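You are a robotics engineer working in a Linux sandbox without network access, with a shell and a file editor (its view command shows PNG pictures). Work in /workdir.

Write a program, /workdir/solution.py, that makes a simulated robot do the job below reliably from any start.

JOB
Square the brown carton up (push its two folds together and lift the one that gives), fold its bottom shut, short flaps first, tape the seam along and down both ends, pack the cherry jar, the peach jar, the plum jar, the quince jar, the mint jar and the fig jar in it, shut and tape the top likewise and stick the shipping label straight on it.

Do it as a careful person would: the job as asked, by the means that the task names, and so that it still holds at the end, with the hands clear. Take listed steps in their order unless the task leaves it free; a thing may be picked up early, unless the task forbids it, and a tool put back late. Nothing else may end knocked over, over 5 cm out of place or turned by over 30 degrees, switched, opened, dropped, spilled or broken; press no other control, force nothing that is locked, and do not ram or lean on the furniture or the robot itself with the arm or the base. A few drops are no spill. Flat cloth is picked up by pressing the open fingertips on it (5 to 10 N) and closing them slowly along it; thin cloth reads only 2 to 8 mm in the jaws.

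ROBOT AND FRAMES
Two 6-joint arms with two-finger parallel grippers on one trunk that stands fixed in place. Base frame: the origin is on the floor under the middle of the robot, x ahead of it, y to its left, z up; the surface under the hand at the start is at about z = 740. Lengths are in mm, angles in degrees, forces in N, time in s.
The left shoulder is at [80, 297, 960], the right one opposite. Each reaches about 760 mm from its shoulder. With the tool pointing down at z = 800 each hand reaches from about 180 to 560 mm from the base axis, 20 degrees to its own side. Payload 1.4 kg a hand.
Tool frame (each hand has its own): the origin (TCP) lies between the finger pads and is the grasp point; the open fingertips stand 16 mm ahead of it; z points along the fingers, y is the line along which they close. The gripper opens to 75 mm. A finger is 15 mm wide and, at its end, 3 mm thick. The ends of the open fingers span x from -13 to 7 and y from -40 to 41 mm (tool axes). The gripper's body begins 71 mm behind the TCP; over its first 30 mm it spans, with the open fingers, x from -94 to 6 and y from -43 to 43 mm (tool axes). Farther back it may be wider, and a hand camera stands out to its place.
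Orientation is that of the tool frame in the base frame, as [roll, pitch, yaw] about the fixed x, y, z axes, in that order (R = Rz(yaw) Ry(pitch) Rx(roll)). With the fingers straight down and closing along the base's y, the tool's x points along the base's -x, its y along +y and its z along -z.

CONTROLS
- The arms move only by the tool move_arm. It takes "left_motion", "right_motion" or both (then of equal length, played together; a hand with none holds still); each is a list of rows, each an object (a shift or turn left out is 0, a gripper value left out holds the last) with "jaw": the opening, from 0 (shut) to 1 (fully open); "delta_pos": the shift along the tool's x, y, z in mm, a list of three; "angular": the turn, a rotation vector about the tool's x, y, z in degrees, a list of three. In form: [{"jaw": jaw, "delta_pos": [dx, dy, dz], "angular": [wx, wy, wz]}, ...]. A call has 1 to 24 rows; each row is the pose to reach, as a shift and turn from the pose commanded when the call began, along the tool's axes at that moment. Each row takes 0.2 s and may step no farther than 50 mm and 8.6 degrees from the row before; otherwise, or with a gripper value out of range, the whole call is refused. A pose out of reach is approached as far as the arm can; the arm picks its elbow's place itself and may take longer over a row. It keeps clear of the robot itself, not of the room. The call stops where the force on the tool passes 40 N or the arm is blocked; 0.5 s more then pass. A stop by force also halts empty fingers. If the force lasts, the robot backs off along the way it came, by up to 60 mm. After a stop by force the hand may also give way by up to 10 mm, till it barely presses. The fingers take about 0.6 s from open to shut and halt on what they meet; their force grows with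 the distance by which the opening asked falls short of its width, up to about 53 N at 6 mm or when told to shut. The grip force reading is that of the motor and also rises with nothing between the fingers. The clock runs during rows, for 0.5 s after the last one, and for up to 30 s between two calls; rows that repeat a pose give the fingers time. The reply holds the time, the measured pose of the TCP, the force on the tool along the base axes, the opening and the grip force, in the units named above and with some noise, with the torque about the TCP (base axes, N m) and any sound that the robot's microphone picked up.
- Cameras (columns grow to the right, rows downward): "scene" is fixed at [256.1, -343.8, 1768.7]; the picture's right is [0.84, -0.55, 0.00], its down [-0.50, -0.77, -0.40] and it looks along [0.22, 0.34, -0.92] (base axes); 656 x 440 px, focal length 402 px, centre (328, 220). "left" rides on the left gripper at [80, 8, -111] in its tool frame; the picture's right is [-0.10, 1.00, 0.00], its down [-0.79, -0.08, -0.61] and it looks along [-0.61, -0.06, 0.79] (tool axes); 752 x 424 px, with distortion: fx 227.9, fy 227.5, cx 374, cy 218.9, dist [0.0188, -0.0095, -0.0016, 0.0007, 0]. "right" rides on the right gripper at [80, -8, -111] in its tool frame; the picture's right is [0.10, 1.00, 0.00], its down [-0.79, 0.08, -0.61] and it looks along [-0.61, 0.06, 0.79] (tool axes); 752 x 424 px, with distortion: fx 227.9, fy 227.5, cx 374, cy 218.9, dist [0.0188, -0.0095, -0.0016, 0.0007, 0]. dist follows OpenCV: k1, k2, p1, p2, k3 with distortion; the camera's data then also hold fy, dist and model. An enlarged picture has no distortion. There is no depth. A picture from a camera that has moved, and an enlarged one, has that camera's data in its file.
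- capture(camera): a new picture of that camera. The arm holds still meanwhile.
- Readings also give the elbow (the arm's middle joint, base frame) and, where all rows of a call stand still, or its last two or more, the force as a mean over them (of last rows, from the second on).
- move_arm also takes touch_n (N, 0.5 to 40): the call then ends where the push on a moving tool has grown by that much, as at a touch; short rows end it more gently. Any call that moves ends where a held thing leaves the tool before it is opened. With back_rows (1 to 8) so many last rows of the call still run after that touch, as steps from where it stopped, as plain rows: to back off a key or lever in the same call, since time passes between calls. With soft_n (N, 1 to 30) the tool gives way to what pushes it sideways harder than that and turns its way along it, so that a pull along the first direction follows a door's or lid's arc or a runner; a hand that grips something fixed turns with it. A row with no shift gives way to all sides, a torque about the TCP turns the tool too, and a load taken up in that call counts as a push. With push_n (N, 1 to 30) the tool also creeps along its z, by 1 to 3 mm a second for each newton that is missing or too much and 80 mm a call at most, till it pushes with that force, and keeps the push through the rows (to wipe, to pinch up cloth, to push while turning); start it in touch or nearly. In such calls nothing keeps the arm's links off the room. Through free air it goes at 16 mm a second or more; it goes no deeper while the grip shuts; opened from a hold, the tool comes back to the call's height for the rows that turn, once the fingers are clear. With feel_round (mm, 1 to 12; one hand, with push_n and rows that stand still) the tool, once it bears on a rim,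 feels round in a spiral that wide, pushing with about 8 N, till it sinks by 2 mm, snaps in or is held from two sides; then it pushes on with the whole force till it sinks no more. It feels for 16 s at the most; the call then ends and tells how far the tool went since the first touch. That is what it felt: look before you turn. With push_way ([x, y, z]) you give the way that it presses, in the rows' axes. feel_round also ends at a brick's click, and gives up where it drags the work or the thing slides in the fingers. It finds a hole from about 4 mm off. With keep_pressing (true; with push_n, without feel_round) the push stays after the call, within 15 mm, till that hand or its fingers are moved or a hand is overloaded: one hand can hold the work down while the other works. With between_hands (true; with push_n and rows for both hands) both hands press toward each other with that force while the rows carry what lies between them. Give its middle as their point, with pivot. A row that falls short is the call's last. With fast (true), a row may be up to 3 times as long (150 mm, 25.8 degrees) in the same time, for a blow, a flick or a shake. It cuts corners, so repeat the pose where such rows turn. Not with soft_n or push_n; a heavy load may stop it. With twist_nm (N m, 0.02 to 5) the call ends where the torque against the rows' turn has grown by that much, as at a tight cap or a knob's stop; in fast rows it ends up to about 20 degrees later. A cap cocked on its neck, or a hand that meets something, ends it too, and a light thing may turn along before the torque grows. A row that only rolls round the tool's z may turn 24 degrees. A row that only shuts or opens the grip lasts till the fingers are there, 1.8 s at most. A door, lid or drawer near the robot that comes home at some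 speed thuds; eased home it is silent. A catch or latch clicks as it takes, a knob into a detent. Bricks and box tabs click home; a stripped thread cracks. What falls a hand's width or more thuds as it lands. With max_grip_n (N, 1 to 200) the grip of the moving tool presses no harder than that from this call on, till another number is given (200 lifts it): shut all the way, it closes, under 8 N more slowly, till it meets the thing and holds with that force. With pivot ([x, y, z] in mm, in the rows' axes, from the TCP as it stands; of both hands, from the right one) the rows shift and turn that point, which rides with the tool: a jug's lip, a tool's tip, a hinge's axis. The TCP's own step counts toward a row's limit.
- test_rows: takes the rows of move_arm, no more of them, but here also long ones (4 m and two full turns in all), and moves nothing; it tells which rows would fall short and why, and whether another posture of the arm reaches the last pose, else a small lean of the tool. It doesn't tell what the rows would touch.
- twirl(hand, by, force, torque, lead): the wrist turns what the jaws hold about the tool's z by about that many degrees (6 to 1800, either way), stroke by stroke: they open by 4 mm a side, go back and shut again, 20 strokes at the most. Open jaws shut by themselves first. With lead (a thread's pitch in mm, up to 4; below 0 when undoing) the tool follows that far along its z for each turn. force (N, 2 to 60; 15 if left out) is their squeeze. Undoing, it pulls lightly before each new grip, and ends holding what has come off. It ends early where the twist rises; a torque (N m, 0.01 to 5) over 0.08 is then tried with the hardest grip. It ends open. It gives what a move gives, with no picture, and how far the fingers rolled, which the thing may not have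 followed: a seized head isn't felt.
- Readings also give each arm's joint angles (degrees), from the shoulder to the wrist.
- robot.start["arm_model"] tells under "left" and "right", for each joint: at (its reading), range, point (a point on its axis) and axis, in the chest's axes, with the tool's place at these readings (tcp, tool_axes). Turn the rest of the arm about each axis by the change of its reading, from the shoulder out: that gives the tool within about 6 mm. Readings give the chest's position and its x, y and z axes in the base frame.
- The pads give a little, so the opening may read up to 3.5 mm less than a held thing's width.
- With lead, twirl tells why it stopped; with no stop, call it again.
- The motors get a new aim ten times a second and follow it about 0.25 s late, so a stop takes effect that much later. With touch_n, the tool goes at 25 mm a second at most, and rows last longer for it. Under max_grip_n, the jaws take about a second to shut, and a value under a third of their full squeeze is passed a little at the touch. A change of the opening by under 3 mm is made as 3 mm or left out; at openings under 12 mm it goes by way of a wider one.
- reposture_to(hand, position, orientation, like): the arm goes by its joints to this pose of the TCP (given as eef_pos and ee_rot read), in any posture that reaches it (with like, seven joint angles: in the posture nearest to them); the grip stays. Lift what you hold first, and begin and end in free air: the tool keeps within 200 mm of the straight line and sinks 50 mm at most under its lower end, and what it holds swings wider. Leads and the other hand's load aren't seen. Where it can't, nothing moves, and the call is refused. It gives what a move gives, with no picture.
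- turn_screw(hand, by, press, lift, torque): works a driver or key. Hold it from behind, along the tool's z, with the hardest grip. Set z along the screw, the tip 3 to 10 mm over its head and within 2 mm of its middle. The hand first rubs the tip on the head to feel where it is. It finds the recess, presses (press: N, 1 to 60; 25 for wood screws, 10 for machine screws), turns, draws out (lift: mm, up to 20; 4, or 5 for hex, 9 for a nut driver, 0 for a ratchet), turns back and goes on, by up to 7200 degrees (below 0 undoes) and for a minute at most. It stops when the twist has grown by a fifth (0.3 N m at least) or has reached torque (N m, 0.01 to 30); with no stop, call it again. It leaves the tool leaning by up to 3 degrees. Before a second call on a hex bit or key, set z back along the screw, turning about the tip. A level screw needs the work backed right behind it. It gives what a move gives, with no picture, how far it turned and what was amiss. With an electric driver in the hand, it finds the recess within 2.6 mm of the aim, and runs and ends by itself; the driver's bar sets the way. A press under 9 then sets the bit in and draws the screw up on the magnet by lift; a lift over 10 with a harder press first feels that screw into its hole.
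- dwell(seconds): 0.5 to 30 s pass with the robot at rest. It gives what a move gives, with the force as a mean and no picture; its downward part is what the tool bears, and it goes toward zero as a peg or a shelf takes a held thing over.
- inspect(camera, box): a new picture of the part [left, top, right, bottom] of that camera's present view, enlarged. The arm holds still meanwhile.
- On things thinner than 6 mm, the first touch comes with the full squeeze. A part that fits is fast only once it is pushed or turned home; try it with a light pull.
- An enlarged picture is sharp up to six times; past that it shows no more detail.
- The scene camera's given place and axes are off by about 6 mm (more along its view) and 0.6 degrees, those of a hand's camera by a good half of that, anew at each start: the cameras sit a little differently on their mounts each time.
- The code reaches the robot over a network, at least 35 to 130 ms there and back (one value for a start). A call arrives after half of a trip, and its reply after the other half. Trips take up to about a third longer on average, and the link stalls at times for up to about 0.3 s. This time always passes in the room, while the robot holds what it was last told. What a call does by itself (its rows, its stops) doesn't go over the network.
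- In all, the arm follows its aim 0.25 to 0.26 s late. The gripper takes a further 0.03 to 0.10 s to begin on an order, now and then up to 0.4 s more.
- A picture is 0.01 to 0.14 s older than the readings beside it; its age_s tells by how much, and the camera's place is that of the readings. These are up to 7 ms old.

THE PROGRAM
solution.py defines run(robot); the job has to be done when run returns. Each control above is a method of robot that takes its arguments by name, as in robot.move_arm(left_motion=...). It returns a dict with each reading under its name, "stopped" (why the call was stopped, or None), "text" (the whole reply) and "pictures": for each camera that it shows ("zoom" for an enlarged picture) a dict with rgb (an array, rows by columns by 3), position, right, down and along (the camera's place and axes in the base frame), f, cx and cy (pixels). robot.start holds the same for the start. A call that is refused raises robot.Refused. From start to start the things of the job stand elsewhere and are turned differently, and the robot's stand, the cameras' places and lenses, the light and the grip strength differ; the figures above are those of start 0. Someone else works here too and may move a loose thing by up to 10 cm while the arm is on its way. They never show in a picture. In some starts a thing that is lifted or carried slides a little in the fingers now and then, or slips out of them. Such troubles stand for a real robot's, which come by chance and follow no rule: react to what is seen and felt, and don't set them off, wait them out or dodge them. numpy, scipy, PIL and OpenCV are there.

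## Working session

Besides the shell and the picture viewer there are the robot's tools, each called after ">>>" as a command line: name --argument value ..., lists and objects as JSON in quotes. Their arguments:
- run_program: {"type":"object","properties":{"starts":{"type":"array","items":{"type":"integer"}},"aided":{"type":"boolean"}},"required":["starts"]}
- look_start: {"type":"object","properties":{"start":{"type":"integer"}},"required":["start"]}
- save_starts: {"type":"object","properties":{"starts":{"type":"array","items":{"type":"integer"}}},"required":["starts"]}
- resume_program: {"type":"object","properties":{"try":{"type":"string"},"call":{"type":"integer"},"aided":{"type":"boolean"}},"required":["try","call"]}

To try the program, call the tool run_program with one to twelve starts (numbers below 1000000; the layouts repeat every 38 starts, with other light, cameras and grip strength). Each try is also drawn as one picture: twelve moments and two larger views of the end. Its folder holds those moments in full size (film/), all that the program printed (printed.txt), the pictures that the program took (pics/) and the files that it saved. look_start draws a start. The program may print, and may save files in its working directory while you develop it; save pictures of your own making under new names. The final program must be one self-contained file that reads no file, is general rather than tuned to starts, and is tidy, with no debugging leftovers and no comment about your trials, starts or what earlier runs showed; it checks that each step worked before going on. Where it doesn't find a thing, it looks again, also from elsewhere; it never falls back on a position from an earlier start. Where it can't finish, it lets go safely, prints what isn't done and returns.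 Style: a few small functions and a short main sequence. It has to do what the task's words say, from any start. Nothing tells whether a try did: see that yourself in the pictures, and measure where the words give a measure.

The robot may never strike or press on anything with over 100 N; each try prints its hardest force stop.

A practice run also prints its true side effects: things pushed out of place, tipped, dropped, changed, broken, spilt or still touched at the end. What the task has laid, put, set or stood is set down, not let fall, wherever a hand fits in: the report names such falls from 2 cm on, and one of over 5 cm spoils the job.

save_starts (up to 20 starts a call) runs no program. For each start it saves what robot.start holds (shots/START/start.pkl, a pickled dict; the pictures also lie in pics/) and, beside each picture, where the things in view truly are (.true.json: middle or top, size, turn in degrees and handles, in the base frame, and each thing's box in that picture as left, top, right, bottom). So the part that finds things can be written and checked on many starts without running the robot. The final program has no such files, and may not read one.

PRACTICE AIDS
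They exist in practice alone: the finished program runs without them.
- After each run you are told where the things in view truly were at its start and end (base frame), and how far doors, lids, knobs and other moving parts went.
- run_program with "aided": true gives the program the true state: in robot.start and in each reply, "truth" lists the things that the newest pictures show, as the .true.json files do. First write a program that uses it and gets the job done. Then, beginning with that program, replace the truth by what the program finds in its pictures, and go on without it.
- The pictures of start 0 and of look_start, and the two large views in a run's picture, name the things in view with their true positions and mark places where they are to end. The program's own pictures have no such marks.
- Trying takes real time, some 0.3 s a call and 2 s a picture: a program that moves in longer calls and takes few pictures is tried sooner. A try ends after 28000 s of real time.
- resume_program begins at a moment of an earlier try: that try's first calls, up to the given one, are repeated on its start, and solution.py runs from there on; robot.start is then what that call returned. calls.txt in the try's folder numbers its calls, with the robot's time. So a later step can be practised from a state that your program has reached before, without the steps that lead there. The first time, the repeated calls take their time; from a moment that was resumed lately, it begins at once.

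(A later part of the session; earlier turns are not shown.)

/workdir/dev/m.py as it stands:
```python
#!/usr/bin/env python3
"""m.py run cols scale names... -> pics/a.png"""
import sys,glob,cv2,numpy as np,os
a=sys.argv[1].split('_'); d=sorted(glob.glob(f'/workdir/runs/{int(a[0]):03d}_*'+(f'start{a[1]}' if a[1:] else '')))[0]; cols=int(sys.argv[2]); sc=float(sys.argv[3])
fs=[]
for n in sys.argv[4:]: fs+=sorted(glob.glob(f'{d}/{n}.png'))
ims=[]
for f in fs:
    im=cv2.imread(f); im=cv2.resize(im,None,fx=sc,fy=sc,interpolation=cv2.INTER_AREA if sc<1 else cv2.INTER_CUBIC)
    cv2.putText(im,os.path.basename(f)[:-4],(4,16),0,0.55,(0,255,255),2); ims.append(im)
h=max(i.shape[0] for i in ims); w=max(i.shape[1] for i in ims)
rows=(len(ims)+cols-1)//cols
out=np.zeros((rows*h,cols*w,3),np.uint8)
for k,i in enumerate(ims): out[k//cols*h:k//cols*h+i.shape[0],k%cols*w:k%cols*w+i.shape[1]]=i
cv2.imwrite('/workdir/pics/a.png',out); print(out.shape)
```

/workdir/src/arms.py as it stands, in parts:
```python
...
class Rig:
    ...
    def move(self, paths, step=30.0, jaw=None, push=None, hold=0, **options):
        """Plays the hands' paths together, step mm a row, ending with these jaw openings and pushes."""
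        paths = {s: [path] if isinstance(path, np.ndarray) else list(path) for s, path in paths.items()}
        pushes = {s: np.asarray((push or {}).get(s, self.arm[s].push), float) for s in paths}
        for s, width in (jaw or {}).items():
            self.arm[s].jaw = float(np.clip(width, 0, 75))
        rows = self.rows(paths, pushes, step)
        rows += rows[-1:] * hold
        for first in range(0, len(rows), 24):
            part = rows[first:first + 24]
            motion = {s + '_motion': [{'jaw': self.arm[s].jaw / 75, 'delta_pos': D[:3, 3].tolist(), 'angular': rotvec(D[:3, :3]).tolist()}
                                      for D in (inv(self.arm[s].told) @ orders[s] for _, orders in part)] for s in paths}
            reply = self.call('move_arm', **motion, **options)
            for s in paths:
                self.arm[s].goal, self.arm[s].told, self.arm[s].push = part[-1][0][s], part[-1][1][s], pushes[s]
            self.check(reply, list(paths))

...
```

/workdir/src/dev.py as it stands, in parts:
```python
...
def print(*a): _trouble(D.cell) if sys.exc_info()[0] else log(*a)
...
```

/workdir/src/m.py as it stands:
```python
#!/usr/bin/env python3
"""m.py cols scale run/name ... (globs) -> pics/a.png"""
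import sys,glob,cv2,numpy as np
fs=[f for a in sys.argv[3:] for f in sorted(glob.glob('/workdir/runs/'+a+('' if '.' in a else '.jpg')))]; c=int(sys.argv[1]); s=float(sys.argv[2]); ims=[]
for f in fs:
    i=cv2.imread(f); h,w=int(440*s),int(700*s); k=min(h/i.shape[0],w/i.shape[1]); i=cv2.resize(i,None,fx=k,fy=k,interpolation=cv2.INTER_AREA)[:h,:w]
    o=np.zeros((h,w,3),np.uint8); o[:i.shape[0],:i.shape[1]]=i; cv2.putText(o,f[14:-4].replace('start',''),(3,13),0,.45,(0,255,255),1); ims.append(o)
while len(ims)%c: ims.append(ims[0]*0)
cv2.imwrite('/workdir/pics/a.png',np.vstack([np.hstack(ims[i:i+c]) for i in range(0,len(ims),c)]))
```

```bash
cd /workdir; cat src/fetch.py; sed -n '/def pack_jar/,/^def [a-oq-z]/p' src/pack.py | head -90
```

```text
# ---------------------------------------------------------------- picking up and putting down

def locate(cell, side, thing):
    """Finds a thing anew from where the hand is, else from elsewhere."""
    for distance in (None, 330, 420):
        view = cell.look(side, vec(*thing.state[:2], TABLE + 40), distance) if distance else cell.view(side)
        if cell.room.renew([view], thing):
            return
    raise Trouble(f'the {thing.name} was not found')


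def seek_jar(cell, side, jar):
    """Finds a jar that may have been moved or knocked over."""
    views = cell.look_round(side, jar.state, 290)
    spot, score = cell.room.likeliest_lid(views, jar.state[:2] + spread((200, 200), (3, 3)), [jar])
    if score > 0.45:
        jar.state, jar.lying = vec(*spot, 0), False
    elif cell.room.find_fallen(views, jar, 200, 90):
        jar.state, jar.moves = max(jar.state, jar.state + 180 * Z, key=lambda state: lid_end(views, state)), 0
    else:
        raise Trouble('a jar was not found')


def seek_gun(cell, side, gun):
    """Finds the gun, which may have fallen and rolled off."""
    with suppress(Trouble):
        return locate(cell, side, gun)
    found = spotted_gun([cell.look(side, vec(x, y, TABLE + 40), 400) for x, y in ((280, -560), (520, -560), (520, -200), (280, -200))])
    if not found:
        raise Trouble('the tape gun was not found')
    gun.state = found.state


def take(cell, side, thing, choose):
    """Picks a thing up with the grip that choose gives for its present place. Returns the tool's pose in the thing's frame."""
    arm = cell.arm[side]
    arm.missed = thing
    for _ in range(4):
        T = choose()
        cell.travel(side, raised(T, 70), jaw=thing.opening + np.clip(2 * cell.ease(side, T, [thing], thing.opening) - 9, 0, 7))
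        grip = inv(thing.pose()) @ T
        locate(cell, side, thing)
        if norm(gap(cell.goal(side), raised(thing.pose() @ grip, 70))[:3]) < 12:
            T = thing.pose() @ grip
            cell.go(side, raised(T, 40), T, step=14, hold=1)
            grip = grip @ nudged(np.eye(4), gap(np.eye(4), inv(T) @ arm.true()) * (1, 0, 1, 0, 1, 0))
            if arm.behind()[2] < -12 or abs(cell.grip(side, 0) - thing.width) > 6:
                raise Trouble(f'the {thing.name} is not in the fingers')
            cell.load(side, thing, grip)
            arm.missed = None
            cell.go(side, raised(T, 12), step=8)
            return grip
    raise Trouble(f'the {thing.name} does not keep still')


def check_gun(cell):
    """Finds out how the gun has shifted in the fingers. Returns whether it could be seen."""
    arm, view = cell.arm[RIGHT], cell.view(RIGHT)
    gun, states = HeldGun(arm.true(), arm.grip), spread((24, 0, 12, 36), (2, 1, 4, 2))
    borne, shown = contrast([view], gun, np.array([gun.pose(state) for state in states]) @ inv(gun.pose()), (2, 4))
    gun.state = states[(borne / (shown + 20) - np.abs(states[:, 3] - 1) / 100).argmax()]
    change, _, support = refine(view, gun, np.diag(np.r_[10, 3, 15, 6, np.zeros(48)] ** 2), reaches=(14, 10, 6, 4, 3, 2, 2))
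    if support > 0.4:
        cell.room.lifted.remove(arm.thing)
        cell.load(RIGHT, arm.thing, inv(gun.pose(gun.state + change[:4])) @ gun.tool)
    return support > 0.4


def put(cell, side, place):
    """Sets what the hand holds down at this x, y and yaw."""
    arm = cell.arm[side]
    cell.travel(side, raised(arm.thing.pose(place) @ arm.grip, 70))
    if arm.thing is cell.room.gun and arm.grip[0, 0] > 0:
        check_gun(cell)
    T = arm.thing.pose(place) @ arm.grip
    if isinstance(arm.thing, Jar) and cell.touch_down(side, T, (62, 56, 50)) > 56:
        cell.room.kept.append(solid((0, 0, 0), (0, 0, LID), 0, placed(*place)))
        raise Trouble('something stands where the jar is to go')
    cell.go(side, raised(T, 12), step=10)
    cell.go(side, raised(T, -1), step=5, hold=1)
    cell.release(side, place, arm.thing.opening)
    cell.go(side, raised(T, 70), step=18)


def follow_jars(cell, side):
    """Looks whether the jars on the table are still where they are thought to be."""
    jars = [jar for jar in cell.room.jars if jar not in cell.room.lifted]
    if jars:
        views = cell.look_round(side, np.mean([jar.state for jar in jars], 0), 380)
        for jar in jars:
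            cell.room.renew(views, jar, True)


def jar_grips(side, spot, leans):
    azimuth = bearing(spot[:2] - SHOULDER[side][:2])
    ways = [(lean, yaw) for lean in leans for yaw in (range(-105, 106, 15) if lean <= 0 else (-25, 0, 25))]
    turns = [rot(Z, azimuth + yaw) @ rot(Y, -lean) @ DOWN for lean, yaw in ways]
    return [held(vec(*spot[:2], TABLE + 55 - abs(lean) / 8), R, -2 * SIGN[side] * Y) for R, (lean, _) in zip(turns, ways)], np.array(ways)


# Grips across a lying jar; with the first three it can be stood up.
ACROSS = np.array([pose((-3, 0, 44), rot(Z, 180 * (lean < 0)) @ rot(Y, -lean) @ DOWN) for lean in (55, -45, 45, 90, -90, 70, -70, 110, -110, 130, -130)])


def jar_grip(cell, side, jar, leans=(0, 15, 30, 40, 50, 57, 64, -15, -30)):
    """The best grip on a jar, upright if that can be, and its ease."""
    grips, ways = jar_grips(side, jar.state, leans)
    grips, costs = (jar.pose() @ ACROSS, 6 * (np.arange(len(ACROSS)) > 2)) if jar.lying else (grips, np.abs(ways) @ (0.1, 0.01))
    best, ease = cell.easiest(side, [[T, raised(T, 70)] for T in grips], [jar], 68, costs, 9)
    return grips[best], ease


def astray(spots, spare=0):
    """How far jars at these spots are from the store left of the work, where the left hand can take them from above."""
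    reach = norm(spots[..., :2] - SHOULDER[LEFT][:2], axis=-1)
    return np.maximum(315 + 2 * spare - spots[..., 1], 0) / 3 + np.maximum(reach + spare - 445, 0)


def crowding(room, spots):
    """How far jars at these spots are inside the room that the fingers need round a fallen jar."""
    return sum(np.maximum(95 - norm(spots[..., :2] - jar.state[:2], axis=-1), 0) for jar in room.jars if jar.lying and jar not in room.lifted)


def store_jar(cell, side):
    """Stands the jar in this hand in the store, or as far toward it as the hand can. One that this grip cannot stand up is laid where the next grip can."""
    jar, grip = cell.arm[side].thing, cell.arm[side].grip
    jar.lying &= grip[2, 2] > -0.48
    L = inv(placed(0, 0, 0)) @ jar.pose((0, 0, 0))
    needs = [(side, raised(L @ T, h)) for T in [grip] + [ACROSS[int(grip[1, 1] < 0)]] * int(jar.lying) for h in (0, 70)]
    spots = grid(np.arange(240, 640, 15), np.arange(-100, 600 if side == LEFT else 140, 15), range(-90, 91, 15))
    spots[:, 2] -= bearing(grip[:3, 1]) - 90
    spots[:, 2] += bearing((spots - SHOULDER[side]).T)
    costs = astray(spots, 15) / 8 + crowding(cell.room, spots) - np.minimum(spots[:, 1], 540) / 150 - spots[:, 0] / 300
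    place, ease = cell.best_place(spots, TABLE, needs, at(L, np.vstack([disc(0, 0, 30, 27), np.outer((5, 30, 56), Z)])), [jar], disc(0, 0, 0, 25), costs, 68, 9)
    put(cell, side, place if ease > 2 or margin(side, jar.pose() @ grip) < 0 else jar.state)
    jar.moves += 1


def move_jar(cell, jars):
    """Stores the handiest of these jars."""
    eases = {(side, jar): min(jar_grip(cell, side, jar)[1], 7) - 5 * (side == RIGHT) - 3 * jar.moves + astray(jar.state) / 500 for side in SIDES for jar in jars}
    side, jar = max(eases, key=eases.get)
    cell.rest(OTHER[side])
    take(cell, side, jar, lambda: jar_grip(cell, side, jar)[0])
    store_jar(cell, side)


def clear_jars(cell):
    """Stores the jars that lie, stand in the way or stand too far off to be packed."""
    def stray(jar):
        return astray(jar.state) + crowding(cell.room, jar.state) > 0 or jar_grip(cell, LEFT, jar, (0,))[1] < 1

    while strays := [jar for jar in cell.room.jars if jar.moves < 3 and stray(jar)]:
        move_jar(cell, strays)


# The gun is moved with the hand's camera toward its butt, but can only be worked with the camera toward its roller.
CARRY_GRIPS = [pose((-120 + 0.9 * lean, -27, 23), rot(Y, -lean) @ DOWN) for lean in (30, 20, 10, 0)]
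WORK_GRIP, *SPARE_GRIPS = [pose((x, -27, 25), rot(Y, -lean) @ DOWN @ rot(Z, 180)) for x, lean in ((-75.5, 21), (-75, 0), (-80, -20), (-95, -38))]


def gun_grip(cell, grips, *places):
    """The one of these grips that best suits where the gun lies and these other places, and its ease."""
    options = [[raised(G @ grip, h) for G in (cell.room.gun.pose(), *places) for h in (0, 70)] for grip in grips]
    best, ease = cell.easiest(RIGHT, options, [cell.room.gun], 55, np.arange(len(grips)) / 2, 8)
    return options[best][0], ease


def take_gun(cell, grips, *places):
    return take(cell, RIGHT, cell.room.gun, lambda: gun_grip(cell, grips, *places)[0])


def shove_gun(cell):
    """Pushes the gun off from the robot by its roll."""
    gun = cell.room.gun
    way = [gun.pose() @ held((x, 4, z), rot(Z, 90) @ DOWN) for x, z in ((-68, 90), (-68, 25), (-5, 25), (-25, 25), (-25, 90))]
    cell.travel(RIGHT, way[0], jaw=0)
    cell.go(RIGHT, *way[1:], step=10)
    gun.state[:2] = at(gun.pose(), 45 * X)[:2]
    locate(cell, RIGHT, gun)


def gun_park(cell, grips):
    """A place for the gun off to the right that suits these grips and the working grip."""
    gun, spots = cell.room.gun, grid(np.arange(200, 620, 15), np.arange(-660, -150, 15), range(-180, 180, 10))
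    costs = np.maximum(at(frames(spots), gun.outline())[..., 1].max(1) + 400, 0) / 15
    needs = [(RIGHT, raised(grip, h)) for grip in grips + [WORK_GRIP] for h in (0, 70)]
    return cell.best_place(spots, TABLE, needs, gun.outline(), [gun], disc(0, 0, 0, 60), costs, 55, 12)[0]


def park_gun(cell):
    """Lays the gun out of the way, turned so that it can be taken for work."""
    room, grips = cell.room, CARRY_GRIPS
    if gun_grip(cell, [WORK_GRIP] + SPARE_GRIPS)[1] > max(gun_grip(cell, grips)[1], 0):
        grips = [WORK_GRIP] + SPARE_GRIPS
    elif margin(RIGHT, room.gun.pose() @ grips[-1]) < 0 and room.gun.state[0] < 420:
        shove_gun(cell)
    grip = take_gun(cell, grips)
    room.gun_park = gun_park(cell, [grip, way_home(cell)[1]])
    put(cell, RIGHT, room.gun_park)
    cell.rest(RIGHT)


def keep_parked(cell):
    """Parks the gun anew if a fall has left it elsewhere."""
    off = cell.room.gun.state - cell.room.gun_park
    if norm(off[:2]) > 50 or abs(wrapped(off[2])) > 20 or gun_grip(cell, [WORK_GRIP])[1] < 0:
        park_gun(cell)


def way_home(cell):
    """Where the gun was, or as near there as the hand gets, and a grip that suits that place."""
    places = cell.room.gun_home.state + np.outer((0, 12, 24, 32), X)
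    spares = margin(RIGHT, frames(places)[:, None] @ np.array(CARRY_GRIPS))
    best = np.minimum(spares.max(1), 2).argmax()
    return places[best], CARRY_GRIPS[np.minimum(spares[best], 8).argmax()]


def return_gun(cell):
    place = way_home(cell)[0]
    if gun_grip(cell, CARRY_GRIPS, placed(*place))[1] < -3:
        keep_parked(cell)
    take_gun(cell, CARRY_GRIPS, placed(*place))
    put(cell, RIGHT, place)
    cell.rest()
def pack_jar(cell, row, end):
    """Fills a slot with the handiest jar; if none can be taken from above, one is stood somewhere better instead."""
    F, room = bring(cell, PACK_NEEDS, enough=2 if cell.room.packed else 7), cell.room
    eases = {jar: jar_grip(cell, LEFT, jar, (0,))[1] for jar in room.jars if not jar.lying}
    if max(eases.values(), default=-9) < -3:
        return move_jar(cell, room.jars)
    jar = max(eases, key=lambda jar: min(eases[jar], 9) - jar.state[1] / 200)
    take(cell, LEFT, jar, lambda: jar_grip(cell, LEFT, jar, (0,))[0])
    way = [F @ T for T in way_in(row, end)]
    cell.travel(LEFT, way[0])
    confirm(cell)
    cell.go(LEFT, *way[1:], step=15)
    cell.go(LEFT, F @ into_slot(row, end, -1), step=4)
    if abs(cell.arm[LEFT].width - jar.width) > 6 or cell.arm[LEFT].behind()[2] < -18:
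        raise Trouble('the jar has not gone down into its slot')
    cell.release(LEFT, (*at(F, (70 * end, 39 * row, 0))[:2], 0), 73 if end else 57)
    room.jars.remove(jar)
    room.packed.append(jar)
    cell.go(LEFT, F @ into_slot(row, end, 30), step=10)
    cell.go(LEFT, F @ into_slot(row, end, 45, 15), way[1], way[0])
    see_carton(cell)


def pack_jars(cell):
    while cell.room.jars:
        pack_jar(cell, *SLOTS[len(cell.room.packed)])


# ---------------------------------------------------------------- labelling

SKEWS = (-60, -45, -30, -15, -1, 1, 15, 30, 45)
LABEL_PLACES = [placed(0, y, yaw, TOP) for y in (-38, 38) for yaw in (0, 180)]


def nip(x, z, skew, pitch=30):
```

```bash
cd /workdir && sed -n '1,/^class Rig/p' src/arms.py; sed -n '500,560p' runs/131_start102/calls.txt | tr '\n' ';' | sed 's/move_arm/m/g; s/capture/C/g; s/ s / /g'; echo;  ls runs/131_start102/pics | grep png | tail -60 | tr '\n' ' '
```

```text
# ---------------------------------------------------------------- moving the arms

class Arm:
    """One arm: what it was last told, what it bears, and how its true pose differs from its readings."""

    def __init__(self, side, reply):
        self.side, self.fault, self.jaw, self.fingers = side, FAULT_MEAN, 75.0, pose((0, 1.8 * SIGN[side], -1))
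        self.missed, self.barred = None, []
        self.unload()
        self.read(reply)
        self.told = self.reading
        self.relax()

    def unload(self):
        self.thing, self.grip, self.load = None, None, np.zeros((0, 3))
        self.spot, self.weight, self.centre = vec(0, 0, 12), 0.0, np.zeros(3)

    def read(self, reply):
        s = self.side
        self.reading = pose(reply[s + '_eef_pos'], Rotation.from_euler('xyz', reply[s + '_ee_rot'], degrees=True).as_matrix())
        self.angles, self.width, self.felt = np.delete(reply[s + '_joint angles'], 2), reply[s + '_grip_width'], norm(reply[s + '_force'])

    def relax(self):
        self.goal, self.q, self.drift, self.push = self.true(), self.angles, np.zeros(6), np.zeros(3)

    def learn(self, fault):
        self.goal = nudged(self.goal, faults(self.side, self.angles)[:, :18] @ (fault - self.fault)[:18])
        self.fault = fault

    def lag(self):
        return joints(self.side, self.told) - self.angles

    def slack(self):
        return -BACKLASH * np.clip(self.lag() / FRICTION, -1, 1)

    def true(self):
        F = faults(self.side, self.angles)
        return nudged(self.reading, F[:, :18] @ self.fault[:18] + F[:, :6] @ self.slack()) @ self.fingers

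    def behind(self):
        """How far the working spot of the tool falls short of its goal."""
        return at(self.goal, self.spot) - at(self.true(), self.spot)

    def give(self, q, spot):
        """Degrees that each joint gives way for a newton at this spot of the tool."""
        P, A, T = chain(self.side, q)
        return np.cross(A, at(T, spot) - P) / 1000 / STIFFNESS[:, None]

    def sag(self, q):
        return self.weight * self.give(q, self.centre)[:, 2]

    def force(self):
        """The force with which the working spot pushes, from how far the joints give way."""
        doubt = FRICTION + 0.25
        return np.linalg.lstsq(self.give(self.angles, self.spot) / doubt[:, None], (self.lag() - self.sag(self.angles)) / doubt, rcond=None)[0]

    def order(self, T, push):
        """The pose to command so that the tool, coming along its path and pushing, truly gets to T."""
        q = self.q
        for _ in range(2):
            q = joints(self.side, nudged(T @ inv(self.fingers), -faults(self.side, q)[:, :18] @ self.fault[:18]))
        self.drift, self.q = np.clip(self.drift + (q - self.q) / 0.3, -1, 1), q
        q = q + 0.9 * self.drift * (FRICTION + BACKLASH) + self.give(q, self.spot) @ push + self.sag(q)
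        return chain(self.side, np.clip(q, np.maximum(LIMITS[:, 0] + 0.5, (-180, -180, 18.2, -180, 0, -180)), LIMITS[:, 1] - 0.5))[2]


class Rig:
500 993.9 m;501 994.7 reposture_to;502 996.3 m;503 997.5 m;504 999.0 m;505 1000.2 m;506 1003.0 m;507 1003.0 C;508 1005.7 m;509 1005.8 C;510 1012.1 m;511 1013.5 m;512 1013.6 C;513 1019.2 m;514 1019.3 C;515 1019.4 C;516 1022.2 m;517 1022.3 C;518 1023.9 m;519 1025.2 m;520 1026.0 reposture_to;521 1027.6 m;522 1028.8 m;523 1030.2 m;524 1031.5 m;525 1034.3 m;526 1034.3 C;527 1037.0 m;528 1037.1 C;529 1043.4 m;530 1044.8 m;531 1044.8 C;532 1050.5 m;533 1050.5 C;534 1050.7 C;535 1053.5 m;536 1053.5 C;537 1055.2 m;538 1056.6 m;539 1057.3 reposture_to;540 1058.9 m;541 1060.1 m;542 1061.6 m;543 1062.8 m;544 1065.7 m;545 1065.7 C;546 1072.4 m;547 1072.5 C;548 1075.2 m;549 1075.3 C;550 1081.1 m;551 1081.2 C;552 1081.3 C;553 1084.0 m;554 1084.1 C;555 1085.8 m;556 1087.1 m;557 1087.9 reposture_to;558 1089.5 m;559 1090.7 m;560 1092.1 m;
505_right.png 507_left.png 517_left.png 519_left.png 522_left.png 524_left.png 525_right.png 527_left.png 537_left.png 539_left.png 542_left.png 544_left.png 545_right.png 547_left.png 558_left.png 560_left.png 563_left.png 565_left.png 566_right.png 568_left.png 578_left.png 580_left.png 583_left.png 585_left.png 586_right.png 588_left.png 599_left.png 601_left.png 603_left.png 605_left.png 606_right.png 608_left.png 618_left.png 620_left.png 623_left.png 625_left.png 626_right.png 629_left.png 639_left.png 641_left.png 644_left.png 646_left.png 647_right.png 649_left.png 659_left.png 661_left.png 664_left.png 667_left.png 668_right.png 670_left.png 680_left.png 682_left.png 684_left.png 686_left.png 687_right.png 689_left.png 699_left.png 701_left.png 704_left.png 706_right.png 
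```

```bash
cd /workdir && cat > src/snap102.py <<'E'
import cv2, numpy as np
def run(robot):
    s = robot.start
    print(s['text'][:1500])
    r = robot.capture(camera='left'); cv2.imwrite('left.jpg', r['pictures']['left']['rgb'][:, :, ::-1])
    print([(t['name'], t.get('centre')) for t in r.get('truth', []) if 'jar' in t['name']])
    r = robot.inspect(camera='scene', box=[120, 280, 360, 439]); cv2.imwrite('z.jpg', r['pictures']['zoom']['rgb'][:, :, ::-1])
E
cp src/snap102.py solution.py; sed -n '1,200p' src/geo.py | sed -n '/^LIMITS\|^def joints\|^def margin\|^def chain\|^SHOULDER\|^def forearm/,/^$/p'; cd src; P=131_start102/pics; ./m.py 3 0.8 $P/517_left.png $P/519_left.png $P/522_left.png $P/527_left.png 131_start98/film/10*.png 131_start102/film/10*.png; sed -n '/^class Jar/,/^class/p' things.py
```

```text
SHOULDER = {side: np.array([60, 300 * k, 960]) for side, k in SIGN.items()}
X, Y, Z = np.eye(3)
DOWN = np.diag([-1.0, 1.0, -1.0])

LIMITS = np.array([[-148, 148], [-88, 118], [2, 175], [-88, 88], [2, 178], [-118, 118]], float)
WRIST, LENS = vec(-44, 0, -166.3), vec(80, 0, -111)
STIFFNESS = vec(5.3, 4.6, 4.6, 0.29, 0.27, 0.18)
FRICTION = vec(0.06, 0.25, 0.15, 0.9, 0.85, 1.0)
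BACKLASH = vec(0.16, 0.08, 0.05, 0.45, 0.43, 0.53)
# An arm's hidden faults: joint zeros, sag under gravity, mounting, link lengths, camera mount.
FAULT_MEAN = vec(0, 0, -.4, 0, .2, 0, .04, .07, .6, .35, *[0] * 5, -.5, -.8, 0, 0, 0, 1, 0, 0, 0)
FAULT_SPREAD = vec(.8, .8, 1, 2.2, 1.4, 2.8, .05, .12, .35, .3, 5, 4, 3, .3, .3, 1.6, 1.6, 1.5, 3.4, 2.6, 3.6, .35, .3, .3)

def chain(side, q):
    """Joint places, joint axes and the tool's pose at the six joint angles q."""
    s = SIGN[side]
    places = [vec(x, 300 * s, z) for x, z in ((60, 919), (80, 960), (80, 1224), (325, 1284), (325, 1210), (325, 1175))]
    T, P, A = np.eye(4), [], []
    for p, a, deg in zip(places, (-s * Z, Y, Y, Y, s * X, s * Z), q - vec(0, 0, 90, 90, 90, 0)):
        P.append(at(T, p))
        A.append(T[:3, :3] @ a)
        T = T @ held(p, turn(a * deg), p)
    return np.array(P), np.array(A), T @ pose((281, 300 * s, 1043.7), DOWN)

def joints(side, T):
    """The joint angles that put the tool at T (one pose or many); the elbow's passes its end where T is too far."""
    s, R, upper, fore = SIGN[side], T[..., :3, :3], 264, np.hypot(245, 60)
    w = T[..., :3, 3] + R @ WRIST - SHOULDER[side]
    swing = np.arctan2(w[..., 1], w[..., 0])
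    c, n = np.cos(swing), np.sin(swing)
    z, x, w = [(c * v[..., 0] + n * v[..., 1], c * v[..., 1] - n * v[..., 0], v[..., 2]) for v in (R[..., 2], R[..., 0], w)]
    pitch, lean = np.arctan2(-z[0], -z[2]), np.arcsin(np.clip(z[1], -1, 1))
    c, n = np.cos(pitch), np.sin(pitch)
    out, up = w[0] + 74 * n - 20, w[2] + 74 * c
    stretch = (out ** 2 + up ** 2 - upper ** 2 - fore ** 2) / (2 * upper * fore)
    bend = np.arccos(np.clip(stretch, -1, 0.997))
    shoulder = np.arctan2(out, up) - np.arctan2(fore * np.sin(bend), upper + fore * np.cos(bend))
    elbow = bend + np.arctan2(60, 245)
    roll = np.arctan2(-np.sin(lean) * (n * x[0] + c * x[2]) - np.cos(lean) * x[1], n * x[2] - c * x[0])
    wrist = wrapped(pitch - shoulder - elbow + np.pi, 2 * np.pi)
    return np.degrees(np.stack([-s * swing, shoulder, elbow - np.maximum(stretch - 0.997, 0), wrist, np.pi / 2 + s * lean, s * roll], -1))

def forearm(side, q):
    """Points along the middle of the forearm, from the elbow to the wrist."""
    q = q[..., None]
    (s, c), upper, fore = sincos(-SIGN[side] * q[..., 0, :]), sincos(q[..., 1, :]), sincos(q[..., 1, :] + q[..., 2, :] - 13.8)
    out, up = [264 * a + b * np.linspace(0, 252, 6) for a, b in zip(upper, fore)]
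    return np.stack([60 + c * (20 + out), 300 * SIGN[side] + s * (20 + out), 960 + up], -1)

def margin(side, T):
    """About how many degrees the arm has to spare at T, before a joint's end, full stretch, the trunk's plate and mast, or its own upper arm."""
    q = joints(side, T)
    ends = np.minimum(q - LIMITS[:, 0], LIMITS[:, 1] - q).min(-1)
    stretch = 516 * (1 - sincos((q[..., 2] - 13.8) / 2)[1]) + 3 * np.minimum(q[..., 2] - 18.2, 0)
    parts, fore = at(T, [(-21, 0, -75), WRIST, LENS + (5, 0, -16)]), forearm(side, q)
    x, y, z = np.moveaxis(np.concatenate([parts, fore[..., -1:, :]], -2), -1, 0)
    trunk = np.minimum(np.max([x - (228, 187, 187, 182), np.abs(y) - 470, z - (922, 975, 960, 970)], 0), np.hypot(x + 30, y) - 90).min(-1)
    upper = SHOULDER[side] + (fore[..., :1, :] - SHOULDER[side]) * np.linspace(0, 0.6, 4)[:, None]
    return np.min([ends, (stretch - 3) / 2.2, trunk / 3, (norm(upper - parts[..., 2:, :], axis=-1).min(-1) - 93) / 3], 0)

class Jar(Thing):
    """A jar. If it has been knocked over, its lid points along its yaw."""
    name, colour, moves, lying = 'jar', 'white', 0, False
    weight, centre, width, opening = 1.5, (0, 0, 30), 49, 68
    shape, parts = [disc(0, 0, LID, 19.7)], [solid((0, 0, 0), (0, 0, LID), 25)]
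    FALLEN = pose((-30, 0, 25), rot(Y, 90))

    def pose(self, state=None):
        return super().pose(state) @ (self.FALLEN if self.lying else np.eye(4))


class Hub(Thing):
```

>>> resume_program --try "131_start102" --call 519 --aided true

```text
start 102: the program ran to its end; ended at 1027 s after 2 calls; force stops 0; side effects: none; picture: runs/132_start102/film.png
truly, at the start (base frame, mm): brown carton middle [404.0, 137.0, 742.0], turned -6.0 degrees; cherry jar middle [219.0, 383.0, 770.0], turned -173.0 degrees; brown carton inside top [400.0, 97.0, 818.0], turned -6.0 degrees; peach jar middle [452.0, 282.0, 770.0], turned -17.0 degrees; plum jar middle [504.0, 387.0, 770.0], turned 65.0 degrees; quince jar middle [395.0, 496.0, 770.0], turned 178.0 degrees; mint jar middle [281.0, 467.0, 770.0], turned -178.0 degrees; fig jar middle [552.0, 299.0, 770.0], turned 111.0 degrees; shipping label middle [389.0, -399.0, 815.0], turned -102.0 degrees; brown carton left bottom flap middle [361.0, 61.0, 748.0], turned to 0.0 degrees (shut 90.0, open 0.0); brown carton front bottom flap middle [396.0, 53.0, 742.0], turned to 0.0 degrees (shut 90.0, open 0.0); brown carton left wall middle [369.0, 140.0, 748.0], turned to 2.0 degrees (shut 90.0, open 0.0); brown carton left top flap middle [377.0, 220.0, 748.0], turned to 0.0 degrees (shut 90.0, open 0.0); brown carton front top flap middle [413.0, 220.0, 742.0], turned to 0.0 degrees (shut 90.0, open 0.0); brown carton back bottom flap middle [545.0, 39.0, 751.0], turned to 0.0 degrees (shut 90.0, open 0.0); brown carton back wall middle [553.0, 122.0, 751.0], turned to 178.0 degrees (shut 90.0, open 0.0)
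truly, at the end (base frame, mm): brown carton middle [414.0, 148.0, 787.0], turned -26.0 degrees; cherry jar middle [219.0, 383.0, 770.0], turned -173.0 degrees; brown carton inside top [381.0, 79.0, 748.0], turned -26.0 degrees; peach jar middle [465.0, 84.0, 778.0], turned 148.0 degrees; plum jar middle [435.0, 17.0, 778.0], turned 163.0 degrees; quince jar middle [401.0, 110.0, 774.0], turned 91.0 degrees; mint jar middle [339.0, 142.0, 778.0], turned 30.0 degrees; fig jar middle [310.0, 70.0, 778.0], turned -124.0 degrees; shipping label middle [389.0, -399.0, 815.0], turned -102.0 degrees; brown carton left wall middle [283.0, 127.0, 787.0], turned to 87.4 degrees (shut 90.0, open 0.0); brown carton left top flap middle [283.0, 127.0, 867.0], turned to 0.0 degrees (shut 90.0, open 0.0); brown carton left bottom flap middle [318.0, 111.0, 746.0], turned to 89.9 degrees (shut 90.0, open 0.0); brown carton front top flap middle [415.0, 148.0, 871.0], turned to -0.5 degrees (shut 90.0, open 0.0); brown carton back top flap middle [353.0, 8.0, 871.0], turned to 0.8 degrees (shut 90.0, open 0.0); brown carton front bottom flap middle [398.0, 114.0, 742.0], turned to 90.2 degrees (shut 90.0, open 0.0); label feeder middle [415.0, -405.0, 777.0], turned -102.0 degrees
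truly, parts that move: brown carton left bottom flap turns from 90 (shut) to 0 (open) degrees: 0 at the start, 0 to 151.8 on the way, 89.9 at the end; brown carton front bottom flap turns from 90 (shut) to 0 (open) degrees: 0 at the start, -0.4 to 90.4 on the way, 90.2 at the end; brown carton left wall turns from 90 (shut) to 0 (open) degrees: 2 at the start, 2 to 135 on the way, 87.4 at the end; brown carton left top flap turns from 90 (shut) to 0 (open) degrees: 0 at the start, -1.4 to 0 on the way, 0 at the end; brown carton front top flap turns from 90 (shut) to 0 (open) degrees: 0 at the start, -1.4 to 4.3 on the way, -0.5 at the end; brown carton back bottom flap turns from 90 (shut) to 0 (open) degrees: 0 at the start, -41.6 to 90.4 on the way, 89.9 at the end; brown carton back wall turns from 90 (shut) to 0 (open) degrees: 178 at the start, 45 to 178 on the way, 92.6 at the end; brown carton back top flap turns from 90 (shut) to 0 (open) degrees: 0 at the start, -3.1 to 2.7 on the way, 0.8 at the end
time_s: 1026.4
left_eef_pos: [216.3, 388.8, 812.8]
left_ee_rot: [-178.0, -1.6, 100.6]
left_force: [-2.7, -0.9, 0.4]
left_ft_torque: [-0.09, 0.05, -0.04]
left_grip_width: 75.0
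left_grip_force: 0.1
left_joint angles: [-13.8, -5.8, 0.0, 152.3, 35.5, 91.7, -93.1]
left_elbow: [53.1, 298.1, 1223.1]
left hand out of reach, approached as far as the arm can: row 1 (row 1: the arm would meet the robot's body; short by 5.0 mm and 2.0 degrees)
right_eef_pos: [264.8, -239.1, 1070.0]
right_ee_rot: [-171.0, 31.4, -111.9]
right_force: [1.3, -0.5, 0.2]
right_ft_torque: [0.05, 0.07, 0.04]
right_grip_width: 0.0
right_grip_force: 43.8
right_joint angles: [9.1, -26.2, 0.0, 105.8, 75.1, 68.8, -51.7]
right_elbow: [-36.1, -315.0, 1197.0]
left joints allow a turn about the tool's z of: [10.0, -170.0]
chest position: [0.0, -0.1, 960.1]
chest axes: [[1.0, 0.0, 0.0], [0.0, 1.0, 0.0], [0.0, 0.0, 1.0]]
stops so far: 1
[('cherry jar', [219.0, 383.0, 770.0]), ('peach jar', [465.0, 84.0, 778.0]), ('plum jar', [435.0, 17.0, 778.0]), ('quince jar', [401.0, 110.0, 774.0]), ('mint jar', [339.0, 142.0, 778.0]), ('fig jar', [310.0, 70.0, 778.0])]
```

```bash
cd /workdir/src; P=131_start102/pics; ./m.py 3 0.9 $P/517_left.png $P/527_left.png $P/519_left.png 132_start102/left.jpg 132_start102/z.jpg 131_start98/film/10*.png; cat ../runs/$P/527_left.json | head -c 600; sed -n '560,721p' ../runs/131_start98/calls.txt | tr '\n' ';' | sed 's/move_arm/m/g; s/capture/C/g; s/ s / /g' | cut -c1-1500
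```

```text
{"position": [191.7, 458.3, 976.5], "right": [0.944, 0.3277, -0.0389], "down": [0.287, -0.7573, 0.5866], "along": [0.1628, -0.565, -0.8089], "f": 227.9, "cx": 374.0, "cy": 218.9, "fy": 227.5, "dist": [0.0188, -0.0095, -0.0016, 0.0007, 0], "model": "radial", "age_s": 0.033}560 1094.4 C;561 1100.1 m;562 1100.2 C;563 1100.3 C;564 1102.9 m;565 1103.0 C;566 1104.8 m;567 1106.1 m;568 1107.8 m;569 1109.0 m;570 1110.4 m;571 1111.5 m;572 1115.2 m;573 1115.2 C;574 1121.0 m;575 1122.6 m;576 1122.7 C;577 1124.3 m;578 1124.3 C;579 1130.0 m;580 1130.0 C;581 1130.1 C;582 1132.8 m;583 1132.8 C;584 1134.6 m;585 1135.9 m;586 1137.5 m;587 1138.7 m;588 1140.1 m;589 1141.2 m;590 1144.7 m;591 1144.7 C;592 1150.5 m;593 1152.0 m;594 1152.1 C;595 1153.7 m;596 1153.7 C;597 1159.3 m;598 1159.4 C;599 1159.5 C;600 1162.0 m;601 1162.0 C;602 1163.8 m;603 1164.6 reposture_to;604 1165.8 m;605 1167.3 m;606 1168.5 m;607 1169.8 m;608 1171.0 m;609 1174.2 m;610 1174.3 C;611 1180.1 m;612 1181.6 m;613 1181.7 C;614 1183.3 m;615 1183.4 C;616 1189.1 m;617 1189.2 C;618 1189.3 C;619 1195.0 m;620 1195.1 C;621 1196.7 m;622 1197.4 reposture_to;623 1198.7 m;624 1199.5 reposture_to;625 1201.1 m;626 1202.3 m;627 1203.7 m;628 1204.8 m;629 1210.0 m;630 1210.1 C;631 1215.9 m;632 1217.7 m;633 1217.8 C;634 1219.4 m;635 1219.4 C;636 1225.1 m;637 1225.2 C;638 1225.3 C;639 1231.0 m;640 1231.1 C;641 1232.7 m;642 1233.5 reposture_to;643 1234.7 m;644 1235.5 reposture_to;645 1237.2 m;646 1238.4 m;647 1239.8 m;648 1240.9 m;649 1245.8 m;650 1245.8 C;651 1251.7 m;652 1253.4 m;653 1253.5 C;654 1254.5 m;655 1255.3 reposture_to;656 1255.4 C;657 1261.0 m;658 1261.1 C;659 1261.2 C;660 1266.7 m;661 1266.8 C;662 1268.6 m;663 1269.9 m;664 1271.5 m;665 1272.7 m;666 1274.0 m;667 1275.3 m;668 1280.4 m;669 1280.5 C;670 
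```

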